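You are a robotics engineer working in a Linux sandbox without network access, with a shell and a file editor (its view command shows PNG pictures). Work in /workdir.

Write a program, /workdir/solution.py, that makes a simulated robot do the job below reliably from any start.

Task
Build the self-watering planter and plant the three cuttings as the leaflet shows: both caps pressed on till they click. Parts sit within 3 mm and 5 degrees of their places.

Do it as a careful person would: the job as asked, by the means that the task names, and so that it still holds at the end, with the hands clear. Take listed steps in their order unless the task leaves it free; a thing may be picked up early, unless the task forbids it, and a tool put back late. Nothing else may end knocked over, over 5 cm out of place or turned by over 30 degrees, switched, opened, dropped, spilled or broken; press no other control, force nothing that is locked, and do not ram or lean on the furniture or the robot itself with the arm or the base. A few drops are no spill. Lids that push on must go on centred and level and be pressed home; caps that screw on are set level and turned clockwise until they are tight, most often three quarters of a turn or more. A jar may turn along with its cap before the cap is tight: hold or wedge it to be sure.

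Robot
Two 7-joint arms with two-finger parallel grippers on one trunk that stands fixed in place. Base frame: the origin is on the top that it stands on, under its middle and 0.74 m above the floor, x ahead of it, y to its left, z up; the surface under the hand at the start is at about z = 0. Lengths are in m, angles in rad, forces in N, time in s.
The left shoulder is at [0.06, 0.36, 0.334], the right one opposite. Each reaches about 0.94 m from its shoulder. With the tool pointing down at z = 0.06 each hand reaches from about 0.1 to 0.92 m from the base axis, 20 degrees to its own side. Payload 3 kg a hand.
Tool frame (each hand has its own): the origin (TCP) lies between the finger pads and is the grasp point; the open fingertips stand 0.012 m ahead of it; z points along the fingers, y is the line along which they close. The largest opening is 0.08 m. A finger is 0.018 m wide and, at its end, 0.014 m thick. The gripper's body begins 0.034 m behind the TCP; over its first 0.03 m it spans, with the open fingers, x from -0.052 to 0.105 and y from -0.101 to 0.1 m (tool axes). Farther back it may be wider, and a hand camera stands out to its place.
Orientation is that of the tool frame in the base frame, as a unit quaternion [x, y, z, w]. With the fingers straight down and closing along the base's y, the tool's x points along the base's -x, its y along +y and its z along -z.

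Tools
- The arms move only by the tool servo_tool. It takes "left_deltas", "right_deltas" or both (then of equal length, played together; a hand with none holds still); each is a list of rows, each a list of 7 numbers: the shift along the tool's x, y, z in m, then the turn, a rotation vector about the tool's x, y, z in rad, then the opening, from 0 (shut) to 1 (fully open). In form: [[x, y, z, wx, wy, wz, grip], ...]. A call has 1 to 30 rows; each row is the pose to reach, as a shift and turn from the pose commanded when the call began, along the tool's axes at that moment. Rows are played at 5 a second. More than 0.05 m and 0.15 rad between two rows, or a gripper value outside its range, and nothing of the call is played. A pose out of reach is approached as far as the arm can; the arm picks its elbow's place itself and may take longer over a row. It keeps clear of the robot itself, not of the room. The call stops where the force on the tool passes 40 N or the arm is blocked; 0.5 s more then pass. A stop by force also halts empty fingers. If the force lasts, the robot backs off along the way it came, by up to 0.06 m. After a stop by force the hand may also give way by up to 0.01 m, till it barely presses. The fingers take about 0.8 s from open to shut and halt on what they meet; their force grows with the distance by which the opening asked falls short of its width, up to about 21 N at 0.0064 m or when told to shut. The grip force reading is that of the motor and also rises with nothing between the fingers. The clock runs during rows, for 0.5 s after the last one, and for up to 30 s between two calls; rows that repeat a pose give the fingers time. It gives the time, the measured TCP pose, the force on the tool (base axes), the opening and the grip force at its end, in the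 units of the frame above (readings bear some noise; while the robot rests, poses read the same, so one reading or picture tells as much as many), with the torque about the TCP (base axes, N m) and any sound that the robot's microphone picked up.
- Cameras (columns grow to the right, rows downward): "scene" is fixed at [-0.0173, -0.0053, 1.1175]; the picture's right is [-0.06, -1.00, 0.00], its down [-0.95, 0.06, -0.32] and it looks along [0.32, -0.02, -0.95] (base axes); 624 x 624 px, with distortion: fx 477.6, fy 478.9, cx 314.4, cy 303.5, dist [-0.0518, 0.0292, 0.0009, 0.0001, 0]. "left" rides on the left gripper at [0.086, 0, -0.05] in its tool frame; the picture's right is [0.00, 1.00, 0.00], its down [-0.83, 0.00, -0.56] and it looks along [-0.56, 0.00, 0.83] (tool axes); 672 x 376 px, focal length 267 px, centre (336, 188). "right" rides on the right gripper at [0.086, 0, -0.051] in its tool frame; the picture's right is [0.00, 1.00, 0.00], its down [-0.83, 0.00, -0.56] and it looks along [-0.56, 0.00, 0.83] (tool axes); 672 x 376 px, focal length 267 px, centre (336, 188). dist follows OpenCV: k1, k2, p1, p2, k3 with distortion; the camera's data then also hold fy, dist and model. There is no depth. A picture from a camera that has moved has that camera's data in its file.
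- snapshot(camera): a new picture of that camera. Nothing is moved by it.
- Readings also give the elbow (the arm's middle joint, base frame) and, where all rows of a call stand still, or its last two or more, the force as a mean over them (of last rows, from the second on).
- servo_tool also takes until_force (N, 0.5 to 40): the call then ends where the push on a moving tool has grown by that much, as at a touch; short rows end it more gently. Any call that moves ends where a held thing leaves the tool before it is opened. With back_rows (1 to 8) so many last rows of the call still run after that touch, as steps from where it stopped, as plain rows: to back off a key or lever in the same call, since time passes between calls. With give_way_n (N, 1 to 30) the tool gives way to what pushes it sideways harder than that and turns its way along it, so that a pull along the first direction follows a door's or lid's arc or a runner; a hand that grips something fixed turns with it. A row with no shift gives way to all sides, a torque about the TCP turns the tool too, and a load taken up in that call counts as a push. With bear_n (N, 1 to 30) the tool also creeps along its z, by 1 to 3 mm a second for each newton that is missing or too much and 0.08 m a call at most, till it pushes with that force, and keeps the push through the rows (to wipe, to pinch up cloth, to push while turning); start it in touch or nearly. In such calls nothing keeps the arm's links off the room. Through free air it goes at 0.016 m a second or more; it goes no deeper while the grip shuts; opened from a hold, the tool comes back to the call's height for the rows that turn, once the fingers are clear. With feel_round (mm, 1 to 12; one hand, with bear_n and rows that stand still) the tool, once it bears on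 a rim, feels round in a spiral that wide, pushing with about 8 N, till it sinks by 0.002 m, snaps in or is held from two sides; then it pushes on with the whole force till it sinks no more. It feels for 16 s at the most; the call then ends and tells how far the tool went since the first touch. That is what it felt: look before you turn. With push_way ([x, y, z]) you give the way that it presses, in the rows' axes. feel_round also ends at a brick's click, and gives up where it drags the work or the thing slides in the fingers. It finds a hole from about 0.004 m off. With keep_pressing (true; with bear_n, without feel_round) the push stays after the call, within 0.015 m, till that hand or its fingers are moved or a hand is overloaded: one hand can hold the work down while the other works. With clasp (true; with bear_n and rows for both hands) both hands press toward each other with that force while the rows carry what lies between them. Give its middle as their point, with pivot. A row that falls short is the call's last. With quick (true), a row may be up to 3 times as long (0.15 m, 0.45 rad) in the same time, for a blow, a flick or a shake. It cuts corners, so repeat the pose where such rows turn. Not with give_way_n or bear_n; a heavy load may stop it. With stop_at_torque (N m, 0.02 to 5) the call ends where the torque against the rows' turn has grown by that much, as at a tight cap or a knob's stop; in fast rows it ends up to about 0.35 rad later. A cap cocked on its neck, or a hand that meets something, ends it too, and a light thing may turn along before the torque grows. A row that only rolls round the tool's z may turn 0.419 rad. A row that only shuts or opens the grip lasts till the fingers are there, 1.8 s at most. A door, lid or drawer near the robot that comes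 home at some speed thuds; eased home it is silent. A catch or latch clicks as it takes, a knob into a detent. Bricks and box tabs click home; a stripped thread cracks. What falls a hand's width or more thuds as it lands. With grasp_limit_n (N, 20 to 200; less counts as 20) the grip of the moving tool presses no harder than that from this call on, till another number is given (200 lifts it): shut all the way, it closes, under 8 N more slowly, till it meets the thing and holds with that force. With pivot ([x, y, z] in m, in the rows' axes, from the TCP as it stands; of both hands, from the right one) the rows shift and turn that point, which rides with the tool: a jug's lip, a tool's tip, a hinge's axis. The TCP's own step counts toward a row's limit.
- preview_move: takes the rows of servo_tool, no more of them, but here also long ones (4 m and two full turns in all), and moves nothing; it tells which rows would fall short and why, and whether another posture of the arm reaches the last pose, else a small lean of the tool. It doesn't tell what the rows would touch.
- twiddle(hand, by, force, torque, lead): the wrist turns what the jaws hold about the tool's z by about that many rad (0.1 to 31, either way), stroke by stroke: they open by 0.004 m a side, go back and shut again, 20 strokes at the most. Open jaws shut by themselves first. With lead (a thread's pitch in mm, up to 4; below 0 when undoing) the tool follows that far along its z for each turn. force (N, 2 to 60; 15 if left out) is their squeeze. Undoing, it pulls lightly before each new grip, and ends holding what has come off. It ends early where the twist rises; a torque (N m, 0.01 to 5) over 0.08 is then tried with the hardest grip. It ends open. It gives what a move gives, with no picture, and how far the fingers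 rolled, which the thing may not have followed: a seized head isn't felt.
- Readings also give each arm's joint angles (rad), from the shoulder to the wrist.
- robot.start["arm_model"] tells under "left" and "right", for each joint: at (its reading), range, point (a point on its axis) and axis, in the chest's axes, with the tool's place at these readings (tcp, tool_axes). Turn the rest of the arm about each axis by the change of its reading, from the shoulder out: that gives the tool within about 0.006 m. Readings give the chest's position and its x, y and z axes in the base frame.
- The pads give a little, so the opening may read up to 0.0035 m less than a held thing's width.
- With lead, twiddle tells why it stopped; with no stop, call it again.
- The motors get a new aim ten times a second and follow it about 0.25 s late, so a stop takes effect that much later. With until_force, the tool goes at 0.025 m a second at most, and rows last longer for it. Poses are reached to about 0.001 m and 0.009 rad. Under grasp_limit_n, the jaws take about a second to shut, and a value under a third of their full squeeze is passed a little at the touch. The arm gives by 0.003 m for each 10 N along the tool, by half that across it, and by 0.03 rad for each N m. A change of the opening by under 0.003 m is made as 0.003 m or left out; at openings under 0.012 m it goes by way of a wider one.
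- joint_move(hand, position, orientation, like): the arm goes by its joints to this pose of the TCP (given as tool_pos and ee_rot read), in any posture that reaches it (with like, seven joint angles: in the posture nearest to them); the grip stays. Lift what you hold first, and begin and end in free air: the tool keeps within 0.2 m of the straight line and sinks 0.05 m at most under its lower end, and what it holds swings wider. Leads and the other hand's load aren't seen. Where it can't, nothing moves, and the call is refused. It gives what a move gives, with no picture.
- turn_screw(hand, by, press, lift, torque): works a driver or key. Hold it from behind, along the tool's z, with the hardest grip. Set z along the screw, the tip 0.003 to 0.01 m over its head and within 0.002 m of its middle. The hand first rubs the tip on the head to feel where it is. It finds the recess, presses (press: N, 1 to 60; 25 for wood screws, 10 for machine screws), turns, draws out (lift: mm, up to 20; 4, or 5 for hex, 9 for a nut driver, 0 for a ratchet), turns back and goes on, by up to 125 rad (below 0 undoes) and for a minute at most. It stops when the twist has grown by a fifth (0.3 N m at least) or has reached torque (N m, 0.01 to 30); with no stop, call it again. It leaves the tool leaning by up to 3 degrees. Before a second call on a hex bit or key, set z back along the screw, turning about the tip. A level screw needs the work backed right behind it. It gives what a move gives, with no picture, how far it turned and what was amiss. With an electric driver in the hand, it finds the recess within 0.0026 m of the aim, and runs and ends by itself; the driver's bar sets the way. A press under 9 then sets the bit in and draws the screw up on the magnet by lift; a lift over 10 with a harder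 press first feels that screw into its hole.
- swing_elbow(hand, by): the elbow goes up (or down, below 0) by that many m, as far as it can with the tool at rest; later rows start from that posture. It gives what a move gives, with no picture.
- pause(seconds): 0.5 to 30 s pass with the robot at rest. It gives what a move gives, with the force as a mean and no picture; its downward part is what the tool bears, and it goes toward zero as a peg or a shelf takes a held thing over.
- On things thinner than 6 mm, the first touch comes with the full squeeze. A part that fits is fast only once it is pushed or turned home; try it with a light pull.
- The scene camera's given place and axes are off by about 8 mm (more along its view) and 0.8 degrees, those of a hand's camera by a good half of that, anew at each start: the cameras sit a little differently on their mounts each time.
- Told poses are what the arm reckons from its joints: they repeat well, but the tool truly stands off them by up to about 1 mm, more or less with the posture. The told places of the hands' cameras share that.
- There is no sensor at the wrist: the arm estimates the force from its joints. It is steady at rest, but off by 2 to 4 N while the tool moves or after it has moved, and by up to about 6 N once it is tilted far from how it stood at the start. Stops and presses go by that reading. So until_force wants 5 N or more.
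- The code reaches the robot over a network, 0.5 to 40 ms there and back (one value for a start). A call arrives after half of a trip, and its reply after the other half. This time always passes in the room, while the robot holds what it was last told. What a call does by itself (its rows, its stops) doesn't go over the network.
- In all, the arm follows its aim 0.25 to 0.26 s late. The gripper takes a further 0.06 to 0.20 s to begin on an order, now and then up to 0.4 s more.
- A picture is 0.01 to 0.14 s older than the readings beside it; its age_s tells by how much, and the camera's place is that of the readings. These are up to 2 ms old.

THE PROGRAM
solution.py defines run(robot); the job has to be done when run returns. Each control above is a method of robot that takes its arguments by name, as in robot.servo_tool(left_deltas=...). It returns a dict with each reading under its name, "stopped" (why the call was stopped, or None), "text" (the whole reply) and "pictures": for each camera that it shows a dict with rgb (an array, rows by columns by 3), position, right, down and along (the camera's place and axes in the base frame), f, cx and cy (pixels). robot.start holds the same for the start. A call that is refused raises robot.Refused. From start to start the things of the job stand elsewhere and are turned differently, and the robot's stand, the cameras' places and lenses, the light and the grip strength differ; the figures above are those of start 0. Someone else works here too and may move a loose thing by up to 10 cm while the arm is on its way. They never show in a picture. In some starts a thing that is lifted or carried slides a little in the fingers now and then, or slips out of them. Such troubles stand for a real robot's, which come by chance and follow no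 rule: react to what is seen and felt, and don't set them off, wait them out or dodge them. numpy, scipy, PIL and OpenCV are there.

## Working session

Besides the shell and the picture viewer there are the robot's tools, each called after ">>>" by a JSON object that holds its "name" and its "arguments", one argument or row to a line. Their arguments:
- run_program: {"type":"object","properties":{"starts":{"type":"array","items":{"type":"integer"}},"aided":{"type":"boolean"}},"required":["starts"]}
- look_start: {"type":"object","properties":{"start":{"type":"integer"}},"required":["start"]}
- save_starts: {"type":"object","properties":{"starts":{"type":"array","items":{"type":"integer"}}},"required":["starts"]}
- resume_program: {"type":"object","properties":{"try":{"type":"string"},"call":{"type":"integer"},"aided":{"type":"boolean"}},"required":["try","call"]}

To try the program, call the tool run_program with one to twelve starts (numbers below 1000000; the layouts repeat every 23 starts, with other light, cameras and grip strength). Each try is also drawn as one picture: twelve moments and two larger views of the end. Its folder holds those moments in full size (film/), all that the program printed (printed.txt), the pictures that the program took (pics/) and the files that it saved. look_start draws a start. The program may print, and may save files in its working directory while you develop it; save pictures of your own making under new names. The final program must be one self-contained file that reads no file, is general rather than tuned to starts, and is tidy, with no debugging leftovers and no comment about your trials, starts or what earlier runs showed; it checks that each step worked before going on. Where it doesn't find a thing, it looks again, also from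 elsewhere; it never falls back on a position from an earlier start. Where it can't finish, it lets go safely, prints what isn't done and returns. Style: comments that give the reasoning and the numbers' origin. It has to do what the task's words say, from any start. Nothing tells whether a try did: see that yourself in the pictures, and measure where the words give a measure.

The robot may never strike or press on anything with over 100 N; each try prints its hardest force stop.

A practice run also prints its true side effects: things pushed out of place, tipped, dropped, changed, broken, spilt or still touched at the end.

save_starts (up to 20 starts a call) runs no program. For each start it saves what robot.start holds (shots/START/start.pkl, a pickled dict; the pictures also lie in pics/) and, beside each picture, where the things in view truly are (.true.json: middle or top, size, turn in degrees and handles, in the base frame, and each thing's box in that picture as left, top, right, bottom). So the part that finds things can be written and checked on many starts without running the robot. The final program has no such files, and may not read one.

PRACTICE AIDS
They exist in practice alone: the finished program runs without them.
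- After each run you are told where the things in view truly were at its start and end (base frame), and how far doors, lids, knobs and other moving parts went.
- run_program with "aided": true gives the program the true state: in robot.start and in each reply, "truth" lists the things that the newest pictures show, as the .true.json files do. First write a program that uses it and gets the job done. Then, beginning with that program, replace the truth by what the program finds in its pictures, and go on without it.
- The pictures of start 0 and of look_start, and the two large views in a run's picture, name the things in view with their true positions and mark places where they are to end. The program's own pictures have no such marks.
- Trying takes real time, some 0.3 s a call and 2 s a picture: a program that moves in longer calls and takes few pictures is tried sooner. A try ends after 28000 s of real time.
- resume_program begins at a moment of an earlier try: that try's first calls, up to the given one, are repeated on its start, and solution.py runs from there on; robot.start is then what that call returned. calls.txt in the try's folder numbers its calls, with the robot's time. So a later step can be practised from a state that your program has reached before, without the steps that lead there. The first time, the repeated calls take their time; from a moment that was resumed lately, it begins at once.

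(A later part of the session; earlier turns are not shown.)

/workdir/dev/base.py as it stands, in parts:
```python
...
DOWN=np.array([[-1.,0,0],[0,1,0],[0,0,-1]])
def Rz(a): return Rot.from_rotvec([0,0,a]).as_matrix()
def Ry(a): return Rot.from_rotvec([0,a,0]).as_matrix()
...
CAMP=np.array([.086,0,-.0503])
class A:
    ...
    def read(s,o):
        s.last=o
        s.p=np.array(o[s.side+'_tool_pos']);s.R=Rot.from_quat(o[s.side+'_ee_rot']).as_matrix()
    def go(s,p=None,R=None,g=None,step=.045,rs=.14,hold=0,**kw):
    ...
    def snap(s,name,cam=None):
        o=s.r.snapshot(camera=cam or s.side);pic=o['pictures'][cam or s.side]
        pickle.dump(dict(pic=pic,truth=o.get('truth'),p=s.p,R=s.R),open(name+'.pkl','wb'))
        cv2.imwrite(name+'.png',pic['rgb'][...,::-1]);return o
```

>>> {"name": "run_program", "arguments": {
  "starts": [0]
}}

```text
start 0: the program ran to its end; ended at 38 s after 33 calls; force stops 0; side effects: none; picture: runs/005_start0/film.png
truly, at the start (base frame, m): planter deck middle [0.385, 0.39, 0.018], turned 0.0 degrees; wick middle [0.535, -0.271, 0.018], turned -102.0 degrees; inner pot middle [0.413, 0.265, 0.02], turned 162.0 degrees; pothos cutting middle [0.297, -0.449, 0.06], turned -25.0 degrees; wick middle [0.136, 0.099, 0.018], turned 10.0 degrees; inner pot middle [0.461, 0.163, 0.02], turned -11.0 degrees; pothos cutting middle [0.11, -0.223, 0.06], turned 83.0 degrees; wick middle [0.504, -0.218, 0.018], turned -107.0 degrees; inner pot middle [0.426, -0.023, 0.02], turned 39.0 degrees; pothos cutting middle [0.581, -0.32, 0.06], turned -90.0 degrees; gauge tube middle [0.5, -0.167, 0.048], turned 111.0 degrees; gauge float middle [0.235, -0.29, 0.058], turned -90.0 degrees; cane arch middle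 [0.415, -0.183, 0.092], turned -90.0 degrees; cane arch middle [0.415, -0.308, 0.092], turned -90.0 degrees; filler cap middle [0.102, 0.176, 0.01], turned -109.0 degrees; gauge cap middle [0.397, 0.52, 0.015], turned 97.0 degrees
truly, at the end (base frame, m): planter deck middle [0.385, 0.39, 0.018], turned 0.0 degrees; wick middle [0.535, -0.271, 0.018], turned -102.0 degrees; inner pot middle [0.413, 0.265, 0.02], turned 162.0 degrees; pothos cutting middle [0.297, -0.449, 0.06], turned -25.0 degrees; wick middle [0.136, 0.099, 0.018], turned 10.0 degrees; inner pot middle [0.461, 0.163, 0.02], turned -11.0 degrees; pothos cutting middle [0.11, -0.223, 0.06], turned 83.0 degrees; wick middle [0.504, -0.218, 0.018], turned -107.0 degrees; inner pot middle [0.426, -0.023, 0.02], turned 39.0 degrees; pothos cutting middle [0.581, -0.32, 0.06], turned -90.0 degrees; gauge tube middle [0.5, -0.167, 0.048], turned 111.0 degrees; gauge float middle [0.235, -0.29, 0.058], turned -90.0 degrees; cane arch middle [0.415, -0.183, 0.092], turned -90.0 degrees; cane arch middle [0.415, -0.308, 0.092], turned -90.0 degrees; filler cap middle [0.102, 0.176, 0.01], turned -109.0 degrees; gauge cap middle [0.397, 0.52, 0.015], turned 97.0 degrees
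re reaches the last pose from here)', 'left hand would fall short': 'row 1 (row 1: the arm is stretched; short by 0.121 m and 0.0 rad; no clear posture reaches the last pose from here)'}
JM [0.42  0.13  0.373] ([], [0.4196, 0.1298, 0.3731], [1.545, -1.272, -1.215, 2.716, -0.49, 0.613, -0.799]) 4.8
(["right joints allow a turn about the tool's z of: [1.571, -4.363]"], [0.4201, -0.0799, 0.2709], [0.286, -0.206, 0.37, 2.456, 0.096, 0.881, 0.588])
(["right joints allow a turn about the tool's z of: [3.142, -2.793]"], [0.4205, -0.0802, 0.27], [0.438, -0.194, 0.218, 2.456, 0.054, 0.88, -0.953])
(["right joints allow a turn about the tool's z of: [4.363, -1.396]"], [0.4201, -0.0801, 0.2699], [0.557, -0.195, 0.103, 2.463, 0.03, 0.867, -2.192])
(["right joints allow a turn about the tool's z of: [3.142, -2.793]"], [0.42, -0.0804, 0.2705], [0.436, -0.199, 0.222, 2.461, 0.058, 0.874, -0.948])
(["right joints allow a turn about the tool's z of: [1.571, -4.363]"], [0.4204, -0.0797, 0.2699], [0.284, -0.202, 0.372, 2.454, 0.094, 0.883, 0.586])
(["right joints allow a turn about the tool's z of: [0.0, -5.76]"], [0.4207, -0.08, 0.2699], [-0.075, -0.255, 0.724, 2.454, 0.222, 0.89, 2.065])
JM [0.45 0.3  0.35] ([], [0.4499, 0.3004, 0.3495], [0.386, -0.496, -0.211, 2.512, -0.113, 1.122, 0.248]) 26.6
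[0.36, -0.36, 0.3] 0 (["right joints allow a turn about the tool's z of: [2.967, -4.538]"], [0.3595, -0.3605, 0.2993], [0.014, -0.789, -0.014, 2.852, -0.014, 1.077, 0.012])
[0.3, -0.36, 0.3] 0 (["right joints allow a turn about the tool's z of: [2.618, -4.538]"], [0.3006, -0.3591, 0.3006], [0.014, -1.068, -0.009, 2.981, -0.012, 1.225, 0.014])
[0.25, -0.36, 0.3] 0 (["right joints allow a turn about the tool's z of: [0.698, 0.0]"], [0.2502, -0.3607, 0.3001], [0.604, -1.506, -0.531, 3.033, -0.529, 1.6, 0.548])
[0.25, -0.36, 0.25] 0.5 (["right joints allow a turn about the tool's z of: [2.618, -1.222]"], [0.25, -0.3605, 0.2499], [0.775, -0.988, -0.799, 2.878, -0.438, 1.613, 0.524])
[0.22, -0.36, 0.2] 0.7 (["right joints allow a turn about the tool's z of: [1.92, 0.0]"], [0.2193, -0.3591, 0.2008], [0.834, -0.812, -0.953, 2.923, -0.431, 1.559, 0.494])
[0.18, -0.36, 0.2] 0.9 (["right joints allow a turn about the tool's z of: [2.094, 0.0]"], [0.1804, -0.3602, 0.1994], [0.581, -0.578, -0.67, 2.958, -0.218, 1.581, 0.269])
[0.4, -0.36, 0.3] 0 (["right joints allow a turn about the tool's z of: [2.967, -4.538]"], [0.4004, -0.3601, 0.3003], [0.574, -0.728, -0.555, 2.731, -0.405, 1.089, 0.33])
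```

```bash
cd /workdir/runs/005_start0; grep PREV printed.txt | cut -c1-500; python3 -c "
import cv2,numpy as np
ims=[cv2.imread(f'{k}.png')[::-1,::-1] for k in ('hand0','hand1','hand2','hand5','shut','open')]
cv2.imwrite('/tmp/a.png',cv2.resize(np.vstack([np.hstack(ims[0:2]),np.hstack(ims[2:4]),np.hstack(ims[4:6])]),None,fx=1.2,fy=1.2,interpolation=cv2.INTER_CUBIC))
"
```

```text
PREV [0.4, 0.3, 0.1] {'stopped': None, 'text': 'every row is in reach', 'every row is in reach': ''}
PREV [0.25, 0.36, 0.05] {'stopped': None, 'text': "left hand would fall short: row 1 (row 1: the arm would meet the robot's body; short by 0.101 m and 0.0 rad; no clear posture reaches the last pose from here; it does with the tool turned by [0.0, 0.262, 0.0] rad about the base axes)", 'left hand would fall short': "row 1 (row 1: the arm would meet the robot's body; short by 0.101 m and 0.0 rad; no clear posture reaches the last pose from here; it does with the tool turned by [0.0, 0.262, 0.0] r
PREV [0.2, 0.36, 0.05] {'stopped': None, 'text': "left hand would fall short: row 1 (row 1: the arm would meet the robot's body; short by 0.004 m and 0.0 rad; no clear posture reaches the last pose from here; it does with the tool turned by [-0.14, 0.192, 0.122] rad about the base axes)", 'left hand would fall short': "row 1 (row 1: the arm would meet the robot's body; short by 0.004 m and 0.0 rad; no clear posture reaches the last pose from here; it does with the tool turned by [-0.14, 0.192, 0
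PREV [0.1, -0.2, 0.05] {'stopped': None, 'text': "left hand would fall short: row 1 (row 1: the arm would meet the robot's body; short by 0.044 m and 0.0 rad; no clear posture reaches the last pose from here)", 'left hand would fall short': "row 1 (row 1: the arm would meet the robot's body; short by 0.044 m and 0.0 rad; no clear posture reaches the last pose from here)"}
PREV [0.9, 0, 0.05] {'stopped': None, 'text': 'left hand would fall short: row 1 (row 1: the arm is stretched; short by 0.121 m and 0.0 rad; no clear posture reaches the last pose from here)', 'left hand would fall short': 'row 1 (row 1: the arm is stretched; short by 0.121 m and 0.0 rad; no clear posture reaches the last pose from here)'}
```

View /tmp/a.png

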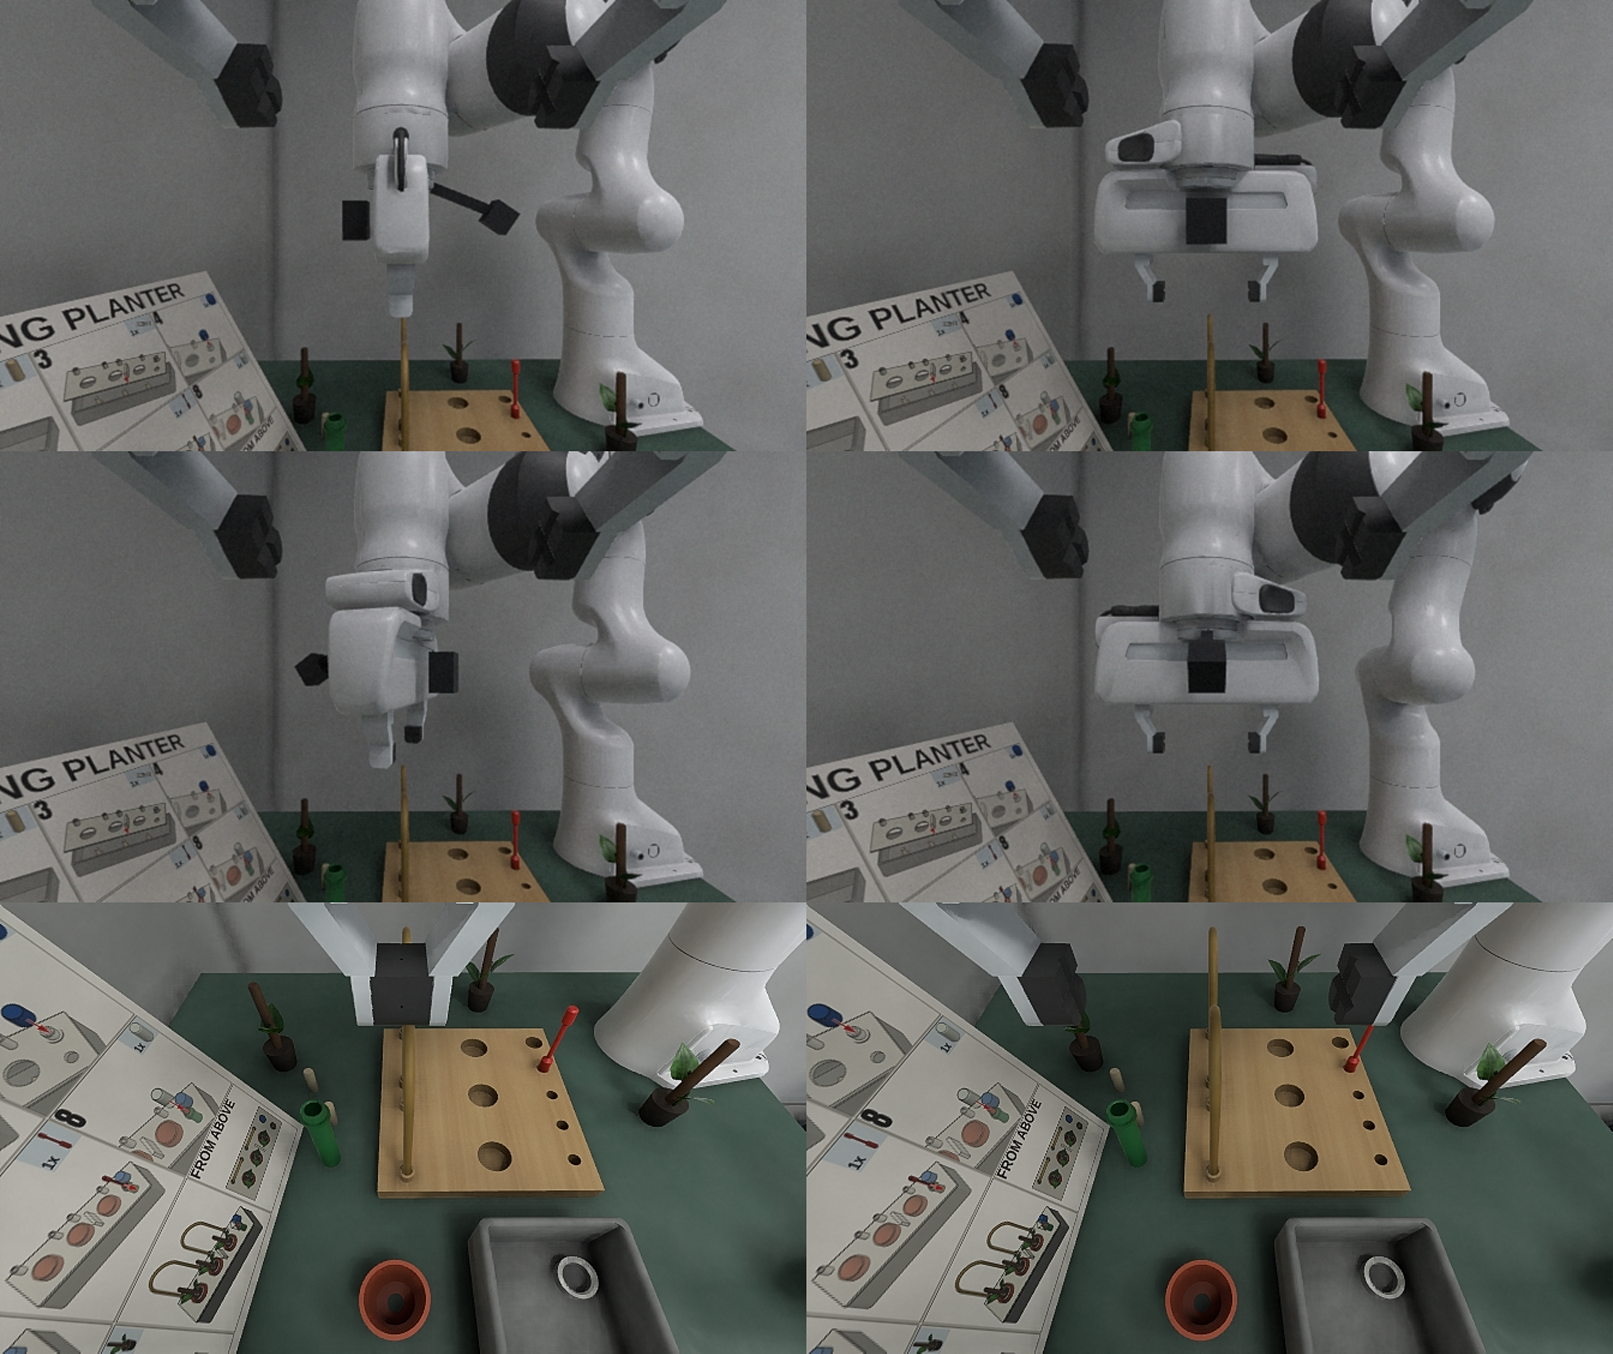

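```bash
cd /workdir; cat >> dev/base.py <<'E'
def look_R(pos,target,up=(0,0,1)):
    pos=np.array(pos,float)
    al=np.array(target,float)-pos;al/=np.linalg.norm(al)
    dn=np.array(up,float);dn=dn-al*(dn@al);dn/=np.linalg.norm(dn)
    rt=np.cross(dn,al)
    C=np.array([[0,1,0],[-.8261,0,-.5635],[-.5635,0,.8261]])
    R=np.array([rt,dn,al]).T@C
    return pos-R@CAMP,R
def brief(o,side):
    return [l for l in o['text'].split('\n') if not any(l.startswith(k) for k in ('time','left_','right_','chest',side+' joints allow'))],o[side+'_tool_pos'],o[side+'_force'],o[side+'_gripper_width'],o[side+'_finger_force']
def jm(a,p,Rm,**kw):
    try:
        o=a.r.joint_move(hand=a.side,position=[float(x) for x in p],orientation=[float(x) for x in Rot.from_matrix(Rm).as_quat()],**kw);a.read(o);return True
    except a.r.Refused as e: print('REF',a.side,np.round(p,3),e)
def Y(deg,pitch=0): return Rz(np.radians(deg))@Ry(np.radians(pitch))@DOWN
E
cat > dev/e3.py <<'E'
def run(robot):
    L=A(robot,'left');R=A(robot,'right')
    park={'left':([.42,.5,.4],DOWN),'right':([.42,-.45,.4],DOWN)}
    R.go(*park['right']);L.go(*park['left'])
    def show(a,b,name,xy,z,yaw,off,yaws=(0,),under=False,hz=.3,dist=.19):
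        sg=1 if a.side=='left' else -1
        a.go([*xy,hz],Y(yaw),1);a.go([*xy,z+.06],hold=2);a.snap(name+'_pre')
        a.go([*xy,z+.06],Y(yaw),hold=1);o=a.go([*xy,z],Y(yaw),step=.02,hold=1);print(name,'down',brief(o,a.side))
        o=a.go(g=0,hold=6);print(name,'grip',brief(o,a.side))
        o=a.go([*xy,hz],Y(yaw));print(name,'lift',brief(o,a.side));a.snap(name+'_held')
        P=np.array([.36,.0,.38])
        if name=='deck': P=np.array([.42,.15,.40])
        a.go(P+[0,sg*.1,0],Y(-sg*90));o=a.go(P);print(name,'carried',brief(o,a.side))
        T=P-[0,0,off]
        p,Rm=look_R(T-[0,sg*dist,0],T,up=(1,0,0));jm(b,p,Rm)
        def sh(n):
            b.snap(n);pickle.dump((a.p,a.R),open(n+'_h.pkl','wb'))
        for k,yw in enumerate(yaws):
            a.go(P,Y(-sg*90+yw),hold=1);sh(f'{name}_side{k}')
        if under:
            a.go(P,Y(-sg*90))
            p,Rm=look_R(T-[0,sg*dist*.8,dist*.6],T,up=(1,0,0));b.go(p,Rm,hold=1);sh(name+'_under')
        jm(b,*park[b.side])
        a.go(P+[0,sg*.1,0],Y(-sg*90))
        a.go([*xy,hz],Y(yaw));a.go([*xy,z+.01],Y(yaw));o=a.go([*xy,z+.001],Y(yaw));print(name,'put',brief(o,a.side));a.go(g=1,hold=4);a.go([*xy,hz]);a.go(*park[a.side])
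    show(L,R,'filler',(.339,.637),.016,0,.006,under=True)
    show(L,R,'pot',(.422,.380),.040,0,.02,under=True)
    show(L,R,'gcap',(.190,.631),.016,144-90,.0,yaws=(0,60,-60),under=True)
    show(R,L,'cutting',(.534,-.259),.108,0,.05,yaws=(0,55,-35))
    show(R,L,'tube',(.098,.042),.082,90,.04,under=True)
    show(R,L,'arch',(.415,-.207),.176,-90,.08,yaws=(0,90),hz=.36,dist=.25)
    show(L,R,'float',(.235,-.190),.102,-90,.05)
    show(R,L,'wick',(.132,-.057),.03,-90,.012)
E
cat dev/base.py dev/e3.py > solution.py
```

```text
(no output)
```

>>> {"name": "run_program", "arguments": {
  "starts": [2],
  "aided": true
}}

```text
start 2: the program ran to its end; ended at 314 s after 192 calls; force stops 1, the hardest at 44 N; side effects: pressed on wallx+ with the arm or base; picture: runs/006_start2/film.png
truly, at the start (base frame, m): planter deck middle [0.4, 0.496, 0.018], turned 0.0 degrees; wick middle [0.132, -0.057, 0.018], turned -101.0 degrees; inner pot middle [0.414, 0.262, 0.02], turned 30.0 degrees; pothos cutting middle [0.128, 0.163, 0.06], turned -4.0 degrees; wick middle [0.539, -0.087, 0.018], turned 0.0 degrees; inner pot middle [0.422, 0.38, 0.02], turned -178.0 degrees; pothos cutting middle [0.321, -0.146, 0.065], turned -5.0 degrees; wick middle [0.07, -0.228, 0.018], turned 77.0 degrees; inner pot middle [0.489, 0.081, 0.02], turned -166.0 degrees; pothos cutting middle [0.534, -0.259, 0.06], turned 145.0 degrees; gauge tube middle [0.098, 0.042, 0.048], turned 172.0 degrees; gauge float middle [0.235, -0.19, 0.058], turned -90.0 degrees; cane arch middle [0.415, -0.082, 0.092], turned -90.0 degrees; cane arch middle [0.415, -0.207, 0.092], turned -90.0 degrees; filler cap middle [0.339, 0.637, 0.01], turned -70.0 degrees; gauge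 cap middle [0.19, 0.631, 0.015], turned 144.0 degrees
truly, at the end (base frame, m): planter deck middle [0.4, 0.496, 0.018], turned 0.0 degrees; wick middle [0.132, -0.057, 0.018], turned -101.0 degrees; inner pot middle [0.414, 0.262, 0.02], turned 30.0 degrees; pothos cutting middle [0.128, 0.163, 0.06], turned -4.0 degrees; wick middle [0.539, -0.087, 0.018], turned 0.0 degrees; inner pot middle [0.422, 0.38, 0.02], turned -178.0 degrees; pothos cutting middle [0.321, -0.146, 0.065], turned -5.0 degrees; wick middle [0.07, -0.228, 0.018], turned 77.0 degrees; inner pot middle [0.489, 0.081, 0.02], turned -166.0 degrees; pothos cutting middle [0.533, -0.258, 0.06], turned 144.0 degrees; gauge tube middle [0.098, 0.043, 0.048], turned 171.0 degrees; gauge float middle [0.227, -0.187, 0.058], turned -90.0 degrees; cane arch middle [0.412, -0.083, 0.093], turned -90.0 degrees; cane arch middle [0.511, -0.071, 0.004], turned 23.0 degrees; filler cap middle [0.337, 0.635, 0.01], turned -76.0 degrees
.2468, -0.1367, 0.3032], [-0.2, 0.5, 0.1], 0.0797, 0.2)
float grip (['the right forearm leant on something, up to 7 N', 'hardest press of base, trunk or arm so far: 163 N', 'stops so far: 6'], [0.2469, -0.1367, 0.3031], [-0.1, 0.6, 0.0], 0.0, 17.5)
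float lift (['left hand out of reach, approached as far as the arm can: row 1 (row 1: the arm would meet the other arm; short by 0.027 m and 0.07 rad)', 'the right forearm leant on something, up to 7 N', 'hardest press of base, trunk or arm so far: 163 N', 'stops so far: 6'], [0.2469, -0.1367, 0.3031], [-0.3, 0.8, 0.0], 0.0, 17.7)
STOP stopped in row 3 (right hand): the arm was blocked (forearm on something outside); the commanded pose is now the measured one
float carried (['the right forearm leant on something, up to 13 N', 'hardest press of base, trunk or arm so far: 163 N', 'stops so far: 7'], [0.3588, -0.0021, 0.3794], [-0.3, 0.1, -1.0], 0.0, 17.1)
STOP stopped in row 1 (left hand): the force on the tool passed its limit at 44 N (the readings are from after the stop); the commanded pose is now the measured one
float put (['hardest press of base, trunk or arm so far: 163 N', 'stops so far: 8, the hardest at 44 N', 'stopped in row 1 (left hand): the force on the tool passed its limit at 44 N (the readings are from after the stop); the commanded pose is now the measured one'], [0.2371, -0.1953, 0.1223], [-0.9, 0.7, 2.8], 0.0, 0.0)
wick down (["right hand out of reach, approached as far as the arm can: row 2 (row 2: the arm would meet the robot's body; short by 0.017 m and 0.0 rad)", 'hardest press of base, trunk or arm so far: 163 N', 'stops so far: 8, the hardest at 44 N'], [0.1317, -0.0565, 0.1345], [1.4, 1.7, -0.3], 0.0799, 0.1)
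wick grip (['hardest press of base, trunk or arm so far: 163 N', 'stops so far: 8, the hardest at 44 N'], [0.1317, -0.0565, 0.1345], [1.4, 1.6, -0.2], 0.0, 17.0)
wick lift (['hardest press of base, trunk or arm so far: 163 N', 'stops so far: 8, the hardest at 44 N'], [0.1321, -0.0565, 0.3002], [-0.3, 1.2, -2.3], 0.0, 17.1)
wick carried (['hardest press of base, trunk or arm so far: 163 N', 'stops so far: 8, the hardest at 44 N'], [0.3589, 0.0007, 0.3805], [1.3, 0.7, -0.8], 0.0, 17.5)
wick put (["right hand out of reach, approached as far as the arm can: row 1 (row 1: the arm would meet the robot's body; short by 0.021 m and 0.0 rad)", 'hardest press of base, trunk or arm so far: 163 N', 'stops so far: 8, the hardest at 44 N'], [0.1316, -0.0574, 0.138], [-0.5, 1.4, -0.5], 0.0, 17.2)
```

```bash
cd /workdir/runs/006_start2; sed -e 's/hardest press of base, trunk or arm so far/HP/g; s/the commanded pose is now the measured one//g' printed.txt | cut -c1-230 | head -50; ls *.png | tr '\n' ' '
```

```text
filler down ([], [0.3391, 0.6374, 0.0154], [-0.5, 0.4, 0.5], 0.0799, 0.1)
filler grip ([], [0.3391, 0.6374, 0.0154], [-0.5, 0.4, 0.4], 0.031, 21.6)
filler lift ([], [0.3385, 0.6374, 0.2999], [-0.4, 1.2, 0.0], 0.031, 22.4)
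filler carried ([], [0.3595, 0.0002, 0.3802], [-1.5, 0.0, -0.4], 0.031, 22.4)
filler put ([], [0.3392, 0.6365, 0.0179], [-1.4, -0.3, -0.6], 0.0307, 21.6)
pot down ([], [0.4226, 0.3795, 0.0405], [0.3, 0.9, -0.5], 0.0799, 0.1)
pot grip ([], [0.4222, 0.3802, 0.0405], [0.0, 0.7, -0.4], 0.0552, 22.1)
pot lift ([], [0.4219, 0.3797, 0.3005], [-0.5, 0.3, -0.8], 0.0552, 22.2)
pot carried ([], [0.3602, -0.0005, 0.3807], [0.2, 0.3, -0.8], 0.0552, 22.3)
pot put ([], [0.4221, 0.3802, 0.0405], [0.1, 0.2, -0.6], 0.0552, 21.5)
gcap down ([], [0.1892, 0.6314, 0.0156], [0.3, 0.7, -0.9], 0.0799, 0.1)
gcap grip ([], [0.1892, 0.6315, 0.0156], [0.2, 0.6, -0.9], 0.0379, 21.6)
gcap lift ([], [0.1889, 0.6293, 0.3], [-0.8, -1.6, -1.5], 0.0379, 21.8)
gcap carried ([], [0.3605, -0.0002, 0.3799], [-0.9, 1.3, -0.7], 0.0379, 22.2)
gcap put ([], [0.1898, 0.6309, 0.0178], [0.3, -0.7, 0.2], 0.0377, 21.3)
cutting down ([], [0.534, -0.259, 0.1084], [0.4, 2.6, 0.8], 0.0799, 0.2)
cutting grip ([], [0.534, -0.2589, 0.1083], [0.4, 2.5, 0.7], 0.0115, 22.2)
cutting lift ([], [0.5342, -0.2581, 0.3008], [0.4, 2.8, -0.9], 0.0115, 22.1)
cutting carried ([], [0.36, 0.0012, 0.38], [0.1, 0.6, -0.4], 0.0115, 21.6)
cutting put ([], [0.5333, -0.2599, 0.1082], [2.5, 3.4, -0.1], 0.0115, 22.1)
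tube down ([], [0.0984, 0.0422, 0.0816], [1.4, 0.9, 0.5], 0.0797, 0.1)
tube grip ([], [0.0979, 0.0415, 0.0818], [2.0, 0.7, 0.0], 0.0276, 22.1)
tube lift ([], [0.0977, 0.0411, 0.3001], [0.3, 0.6, -1.7], 0.0276, 21.8)
tube carried ([], [0.3604, -0.0005, 0.381], [-1.2, 0.4, -1.0], 0.0276, 22.1)
tube put ([], [0.0985, 0.0423, 0.0824], [0.8, -0.2, 1.9], 0.0276, 22.1)
arch down ([], [0.4152, -0.2065, 0.1754], [-0.1, 1.1, 0.6], 0.0799, 0.0)
arch grip ([], [0.4151, -0.2065, 0.1754], [-0.2, 1.1, 0.7], 0.0072, 22.1)
arch lift ([], [0.4143, -0.2073, 0.3607], [1.0, 2.6, -1.1], 0.0072, 21.9)
arch carried ([], [0.3596, 0.0007, 0.3797], [-0.4, -0.5, -2.7], 0.007, 21.8)
STOP stopped in row 23 (right hand): the arm was blocked (forearm on something outside); 
STOP stopped in row 2 (right hand): the arm was blocked; 
STOP stopped in row 2 (right hand): the arm was blocked (forearm on something outside); 
arch put (['the right forearm leant on something, up to 44 N', 'HP: 91 N', 'stops so far: 3', 'stopped in row 2 (right hand): the arm was blocked (forearm on something outside); '], [0.4156, -0.2044, 0.3437], [2.1, 3.1, -1.6], 0.0
STOP stopped in row 1 (right hand): the arm was blocked (forearm on something outside); 
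STOP stopped in row 2 (right hand): the arm was blocked (forearm on something outside); 
STOP stopped in row 17 (right hand): the arm was blocked (forearm on something outside); 
float down (['left hand out of reach, approached as far as the arm can: row 1 (row 1: the arm would meet the other arm; short by 0.018 m and 0.017 rad)', 'the right forearm leant on something, up to 7 N', 'HP: 163 N', 'stops so fa
float grip (['the right forearm leant on something, up to 7 N', 'HP: 163 N', 'stops so far: 6'], [0.2469, -0.1367, 0.3031], [-0.1, 0.6, 0.0], 0.0, 17.5)
float lift (['left hand out of reach, approached as far as the arm can: row 1 (row 1: the arm would meet the other arm; short by 0.027 m and 0.07 rad)', 'the right forearm leant on something, up to 7 N', 'HP: 163 N', 'stops so far
STOP stopped in row 3 (right hand): the arm was blocked (forearm on something outside); 
float carried (['the right forearm leant on something, up to 13 N', 'HP: 163 N', 'stops so far: 7'], [0.3588, -0.0021, 0.3794], [-0.3, 0.1, -1.0], 0.0, 17.1)
STOP stopped in row 1 (left hand): the force on the tool passed its limit at 44 N (the readings are from after the stop); 
float put (['HP: 163 N', 'stops so far: 8, the hardest at 44 N', 'stopped in row 1 (left hand): the force on the tool passed its limit at 44 N (the readings are from after the stop); '], [0.2371, -0.1953, 0.1223], [-0.9, 0.7, 2.8]
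wick down (["right hand out of reach, approached as far as the arm can: row 2 (row 2: the arm would meet the robot's body; short by 0.017 m and 0.0 rad)", 'HP: 163 N', 'stops so far: 8, the hardest at 44 N'], [0.1317, -0.0565, 0.1
wick grip (['HP: 163 N', 'stops so far: 8, the hardest at 44 N'], [0.1317, -0.0565, 0.1345], [1.4, 1.6, -0.2], 0.0, 17.0)
wick lift (['HP: 163 N', 'stops so far: 8, the hardest at 44 N'], [0.1321, -0.0565, 0.3002], [-0.3, 1.2, -2.3], 0.0, 17.1)
wick carried (['HP: 163 N', 'stops so far: 8, the hardest at 44 N'], [0.3589, 0.0007, 0.3805], [1.3, 0.7, -0.8], 0.0, 17.5)
wick put (["right hand out of reach, approached as far as the arm can: row 1 (row 1: the arm would meet the robot's body; short by 0.021 m and 0.0 rad)", 'HP: 163 N', 'stops so far: 8, the hardest at 44 N'], [0.1316, -0.0574, 0.13
arch_held.png arch_pre.png arch_side0.png arch_side1.png cutting_held.png cutting_pre.png cutting_side0.png cutting_side1.png cutting_side2.png filler_held.png filler_pre.png filler_side0.png filler_under.png film.png float_held.png float_pre.png float_side0.png gcap_held.png gcap_pre.png gcap_side0.png gcap_side1.png gcap_side2.png gcap_under.png pot_held.png pot_pre.png pot_side0.png pot_under.png tube_held.png tube_pre.png tube_side0.png tube_under.png wick_held.png wick_pre.png wick_side0.png 
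```

View /workdir/runs/006_start2/film.png

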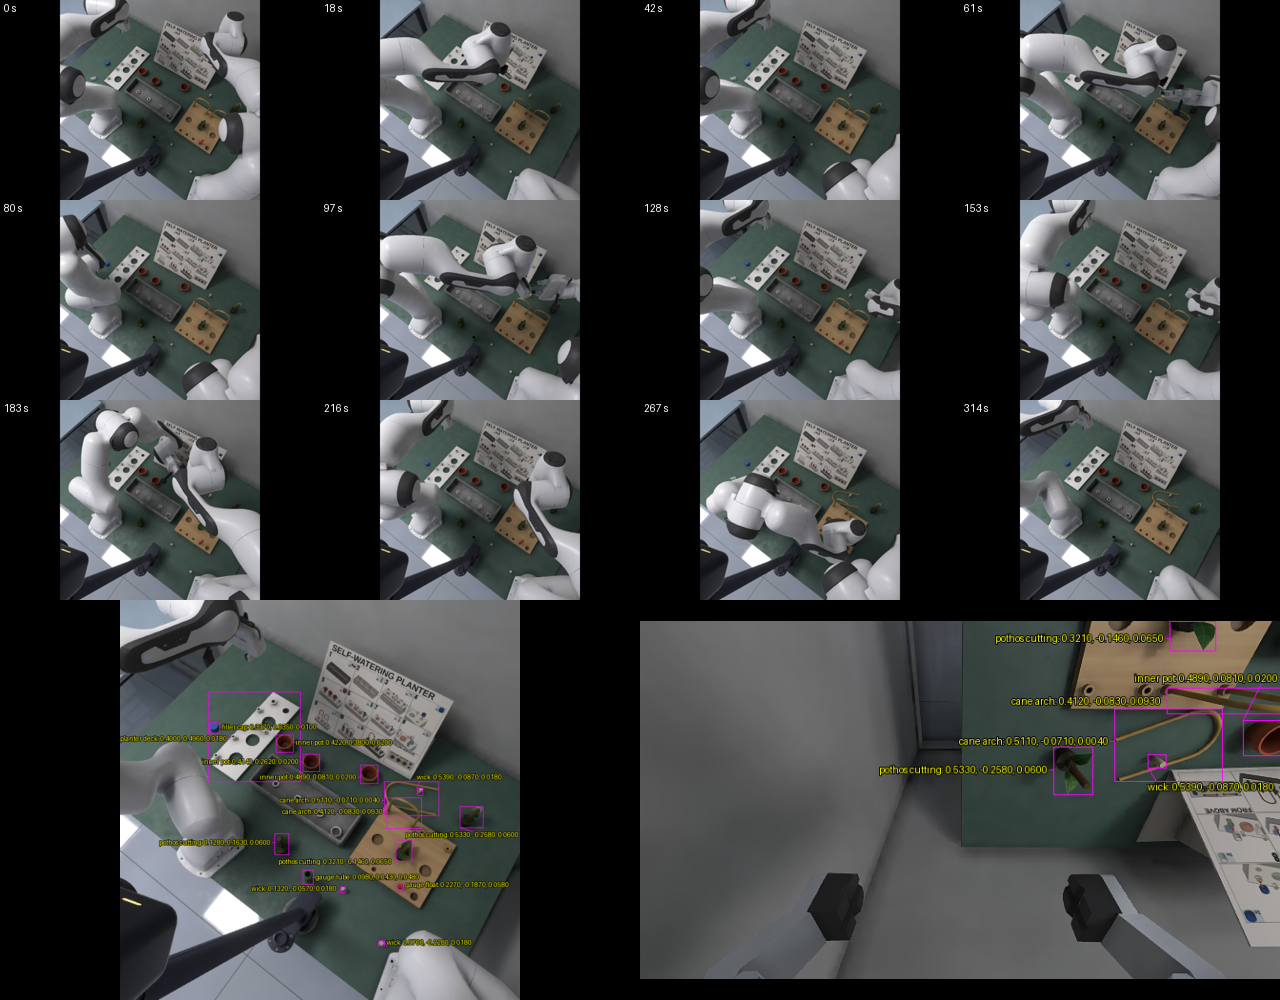

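```bash
cd /workdir/runs/006_start2; cat > /workdir/dev/mont.py <<'E'
import cv2,numpy as np,sys
def mont(ims,cols,out='/tmp/a.png',scale=1):
    h=max(i.shape[0] for i in ims);w=max(i.shape[1] for i in ims)
    ims=[cv2.copyMakeBorder(i,0,h-i.shape[0],0,w-i.shape[1],0) for i in ims]
    while len(ims)%cols: ims.append(np.zeros_like(ims[0]))
    m=np.vstack([np.hstack(ims[k:k+cols]) for k in range(0,len(ims),cols)])
    if scale!=1: m=cv2.resize(m,None,fx=scale,fy=scale,interpolation=cv2.INTER_CUBIC if scale>1 else cv2.INTER_AREA)
    cv2.imwrite(out,m);print(m.shape)
def bright(i,g=1.5): return np.clip(255*(i/255.)**(1/g),0,255).astype(np.uint8)
E
PYTHONPATH=/workdir/dev python3 -c "
from mont import *
ims=[]
for k in 'filler_side0 filler_under pot_side0 pot_under gcap_side0 gcap_side1 gcap_side2 gcap_under cutting_side0 cutting_side1 cutting_side2 tube_side0 tube_under arch_side0 arch_side1'.split():
    i=cv2.imread(k+'.png');i=i[108:268,226:446]
    i=cv2.rotate(i,cv2.ROTATE_90_CLOCKWISE if k[0] in 'fpg' else cv2.ROTATE_90_COUNTERCLOCKWISE)
    ims.append(bright(i,1.3))
mont(ims,5,scale=2.2)
"
```

```text
Traceback (most recent call last):
  File "<string>", line 2, in <module>
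    from mont import *
  File "/workdir/dev/mont.py", line 1, in <module>
    import cv2,numpy as np,sys
ModuleNotFoundError: No module named 'cv2'
```

View /tmp/a.png

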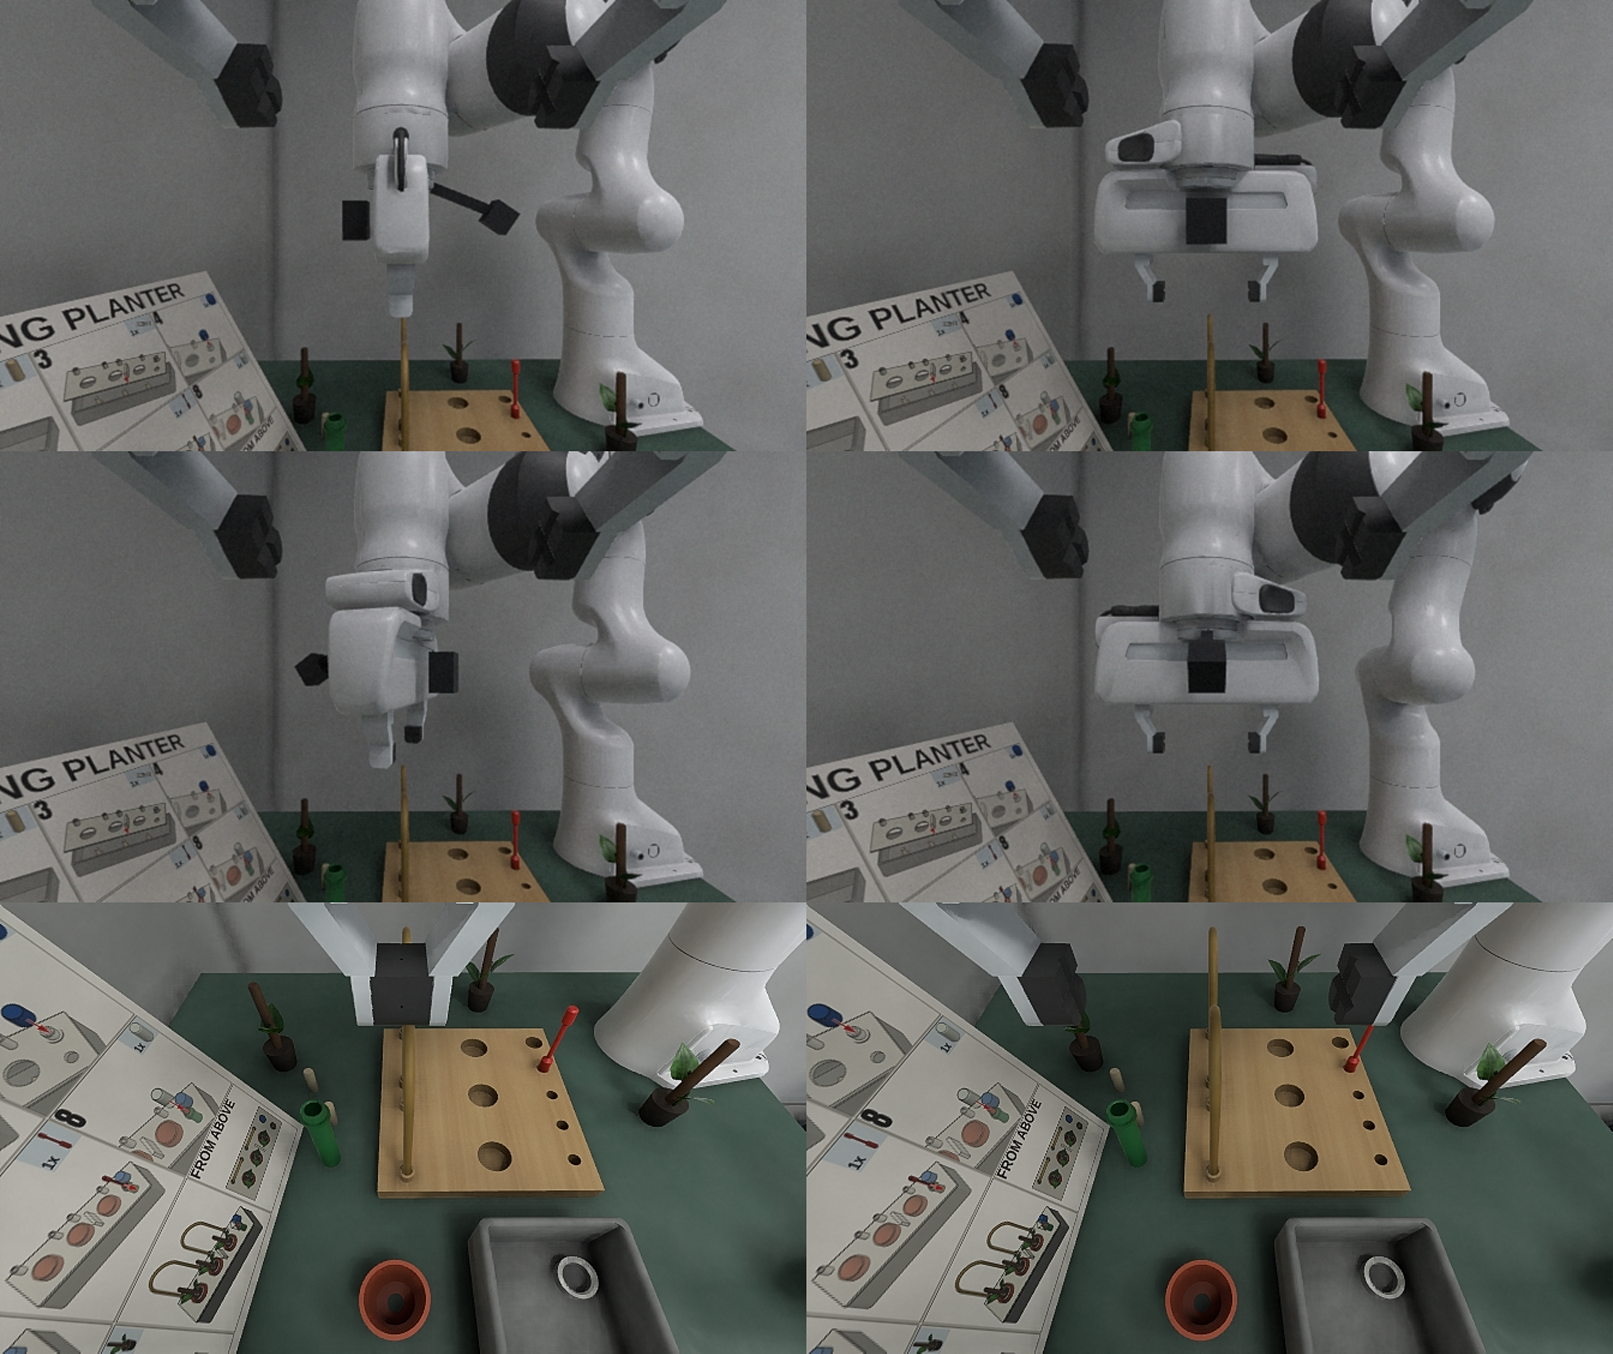

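```bash
cd /workdir/runs/006_start2; echo $PYTHONPATH; cat > /workdir/py <<'E'
#!/bin/bash
PYTHONPATH=$PYTHONPATH:/workdir/dev exec python3 "$@"
E
chmod +x /workdir/py; /workdir/py -c "
from mont import *
ims=[]
for k in 'filler_side0 filler_under pot_side0 pot_under gcap_side0 gcap_side1 gcap_side2 gcap_under cutting_side0 cutting_side1 cutting_side2 tube_side0 tube_under arch_side0 arch_side1'.split():
    i=cv2.imread(k+'.png');i=i[108:268,226:446]
    i=cv2.rotate(i,cv2.ROTATE_90_CLOCKWISE if k[0] in 'fpg' else cv2.ROTATE_90_COUNTERCLOCKWISE)
    ims.append(bright(i,1.3))
mont(ims,5,scale=2.2)
"
```

```text
(1452, 1760, 3)
```

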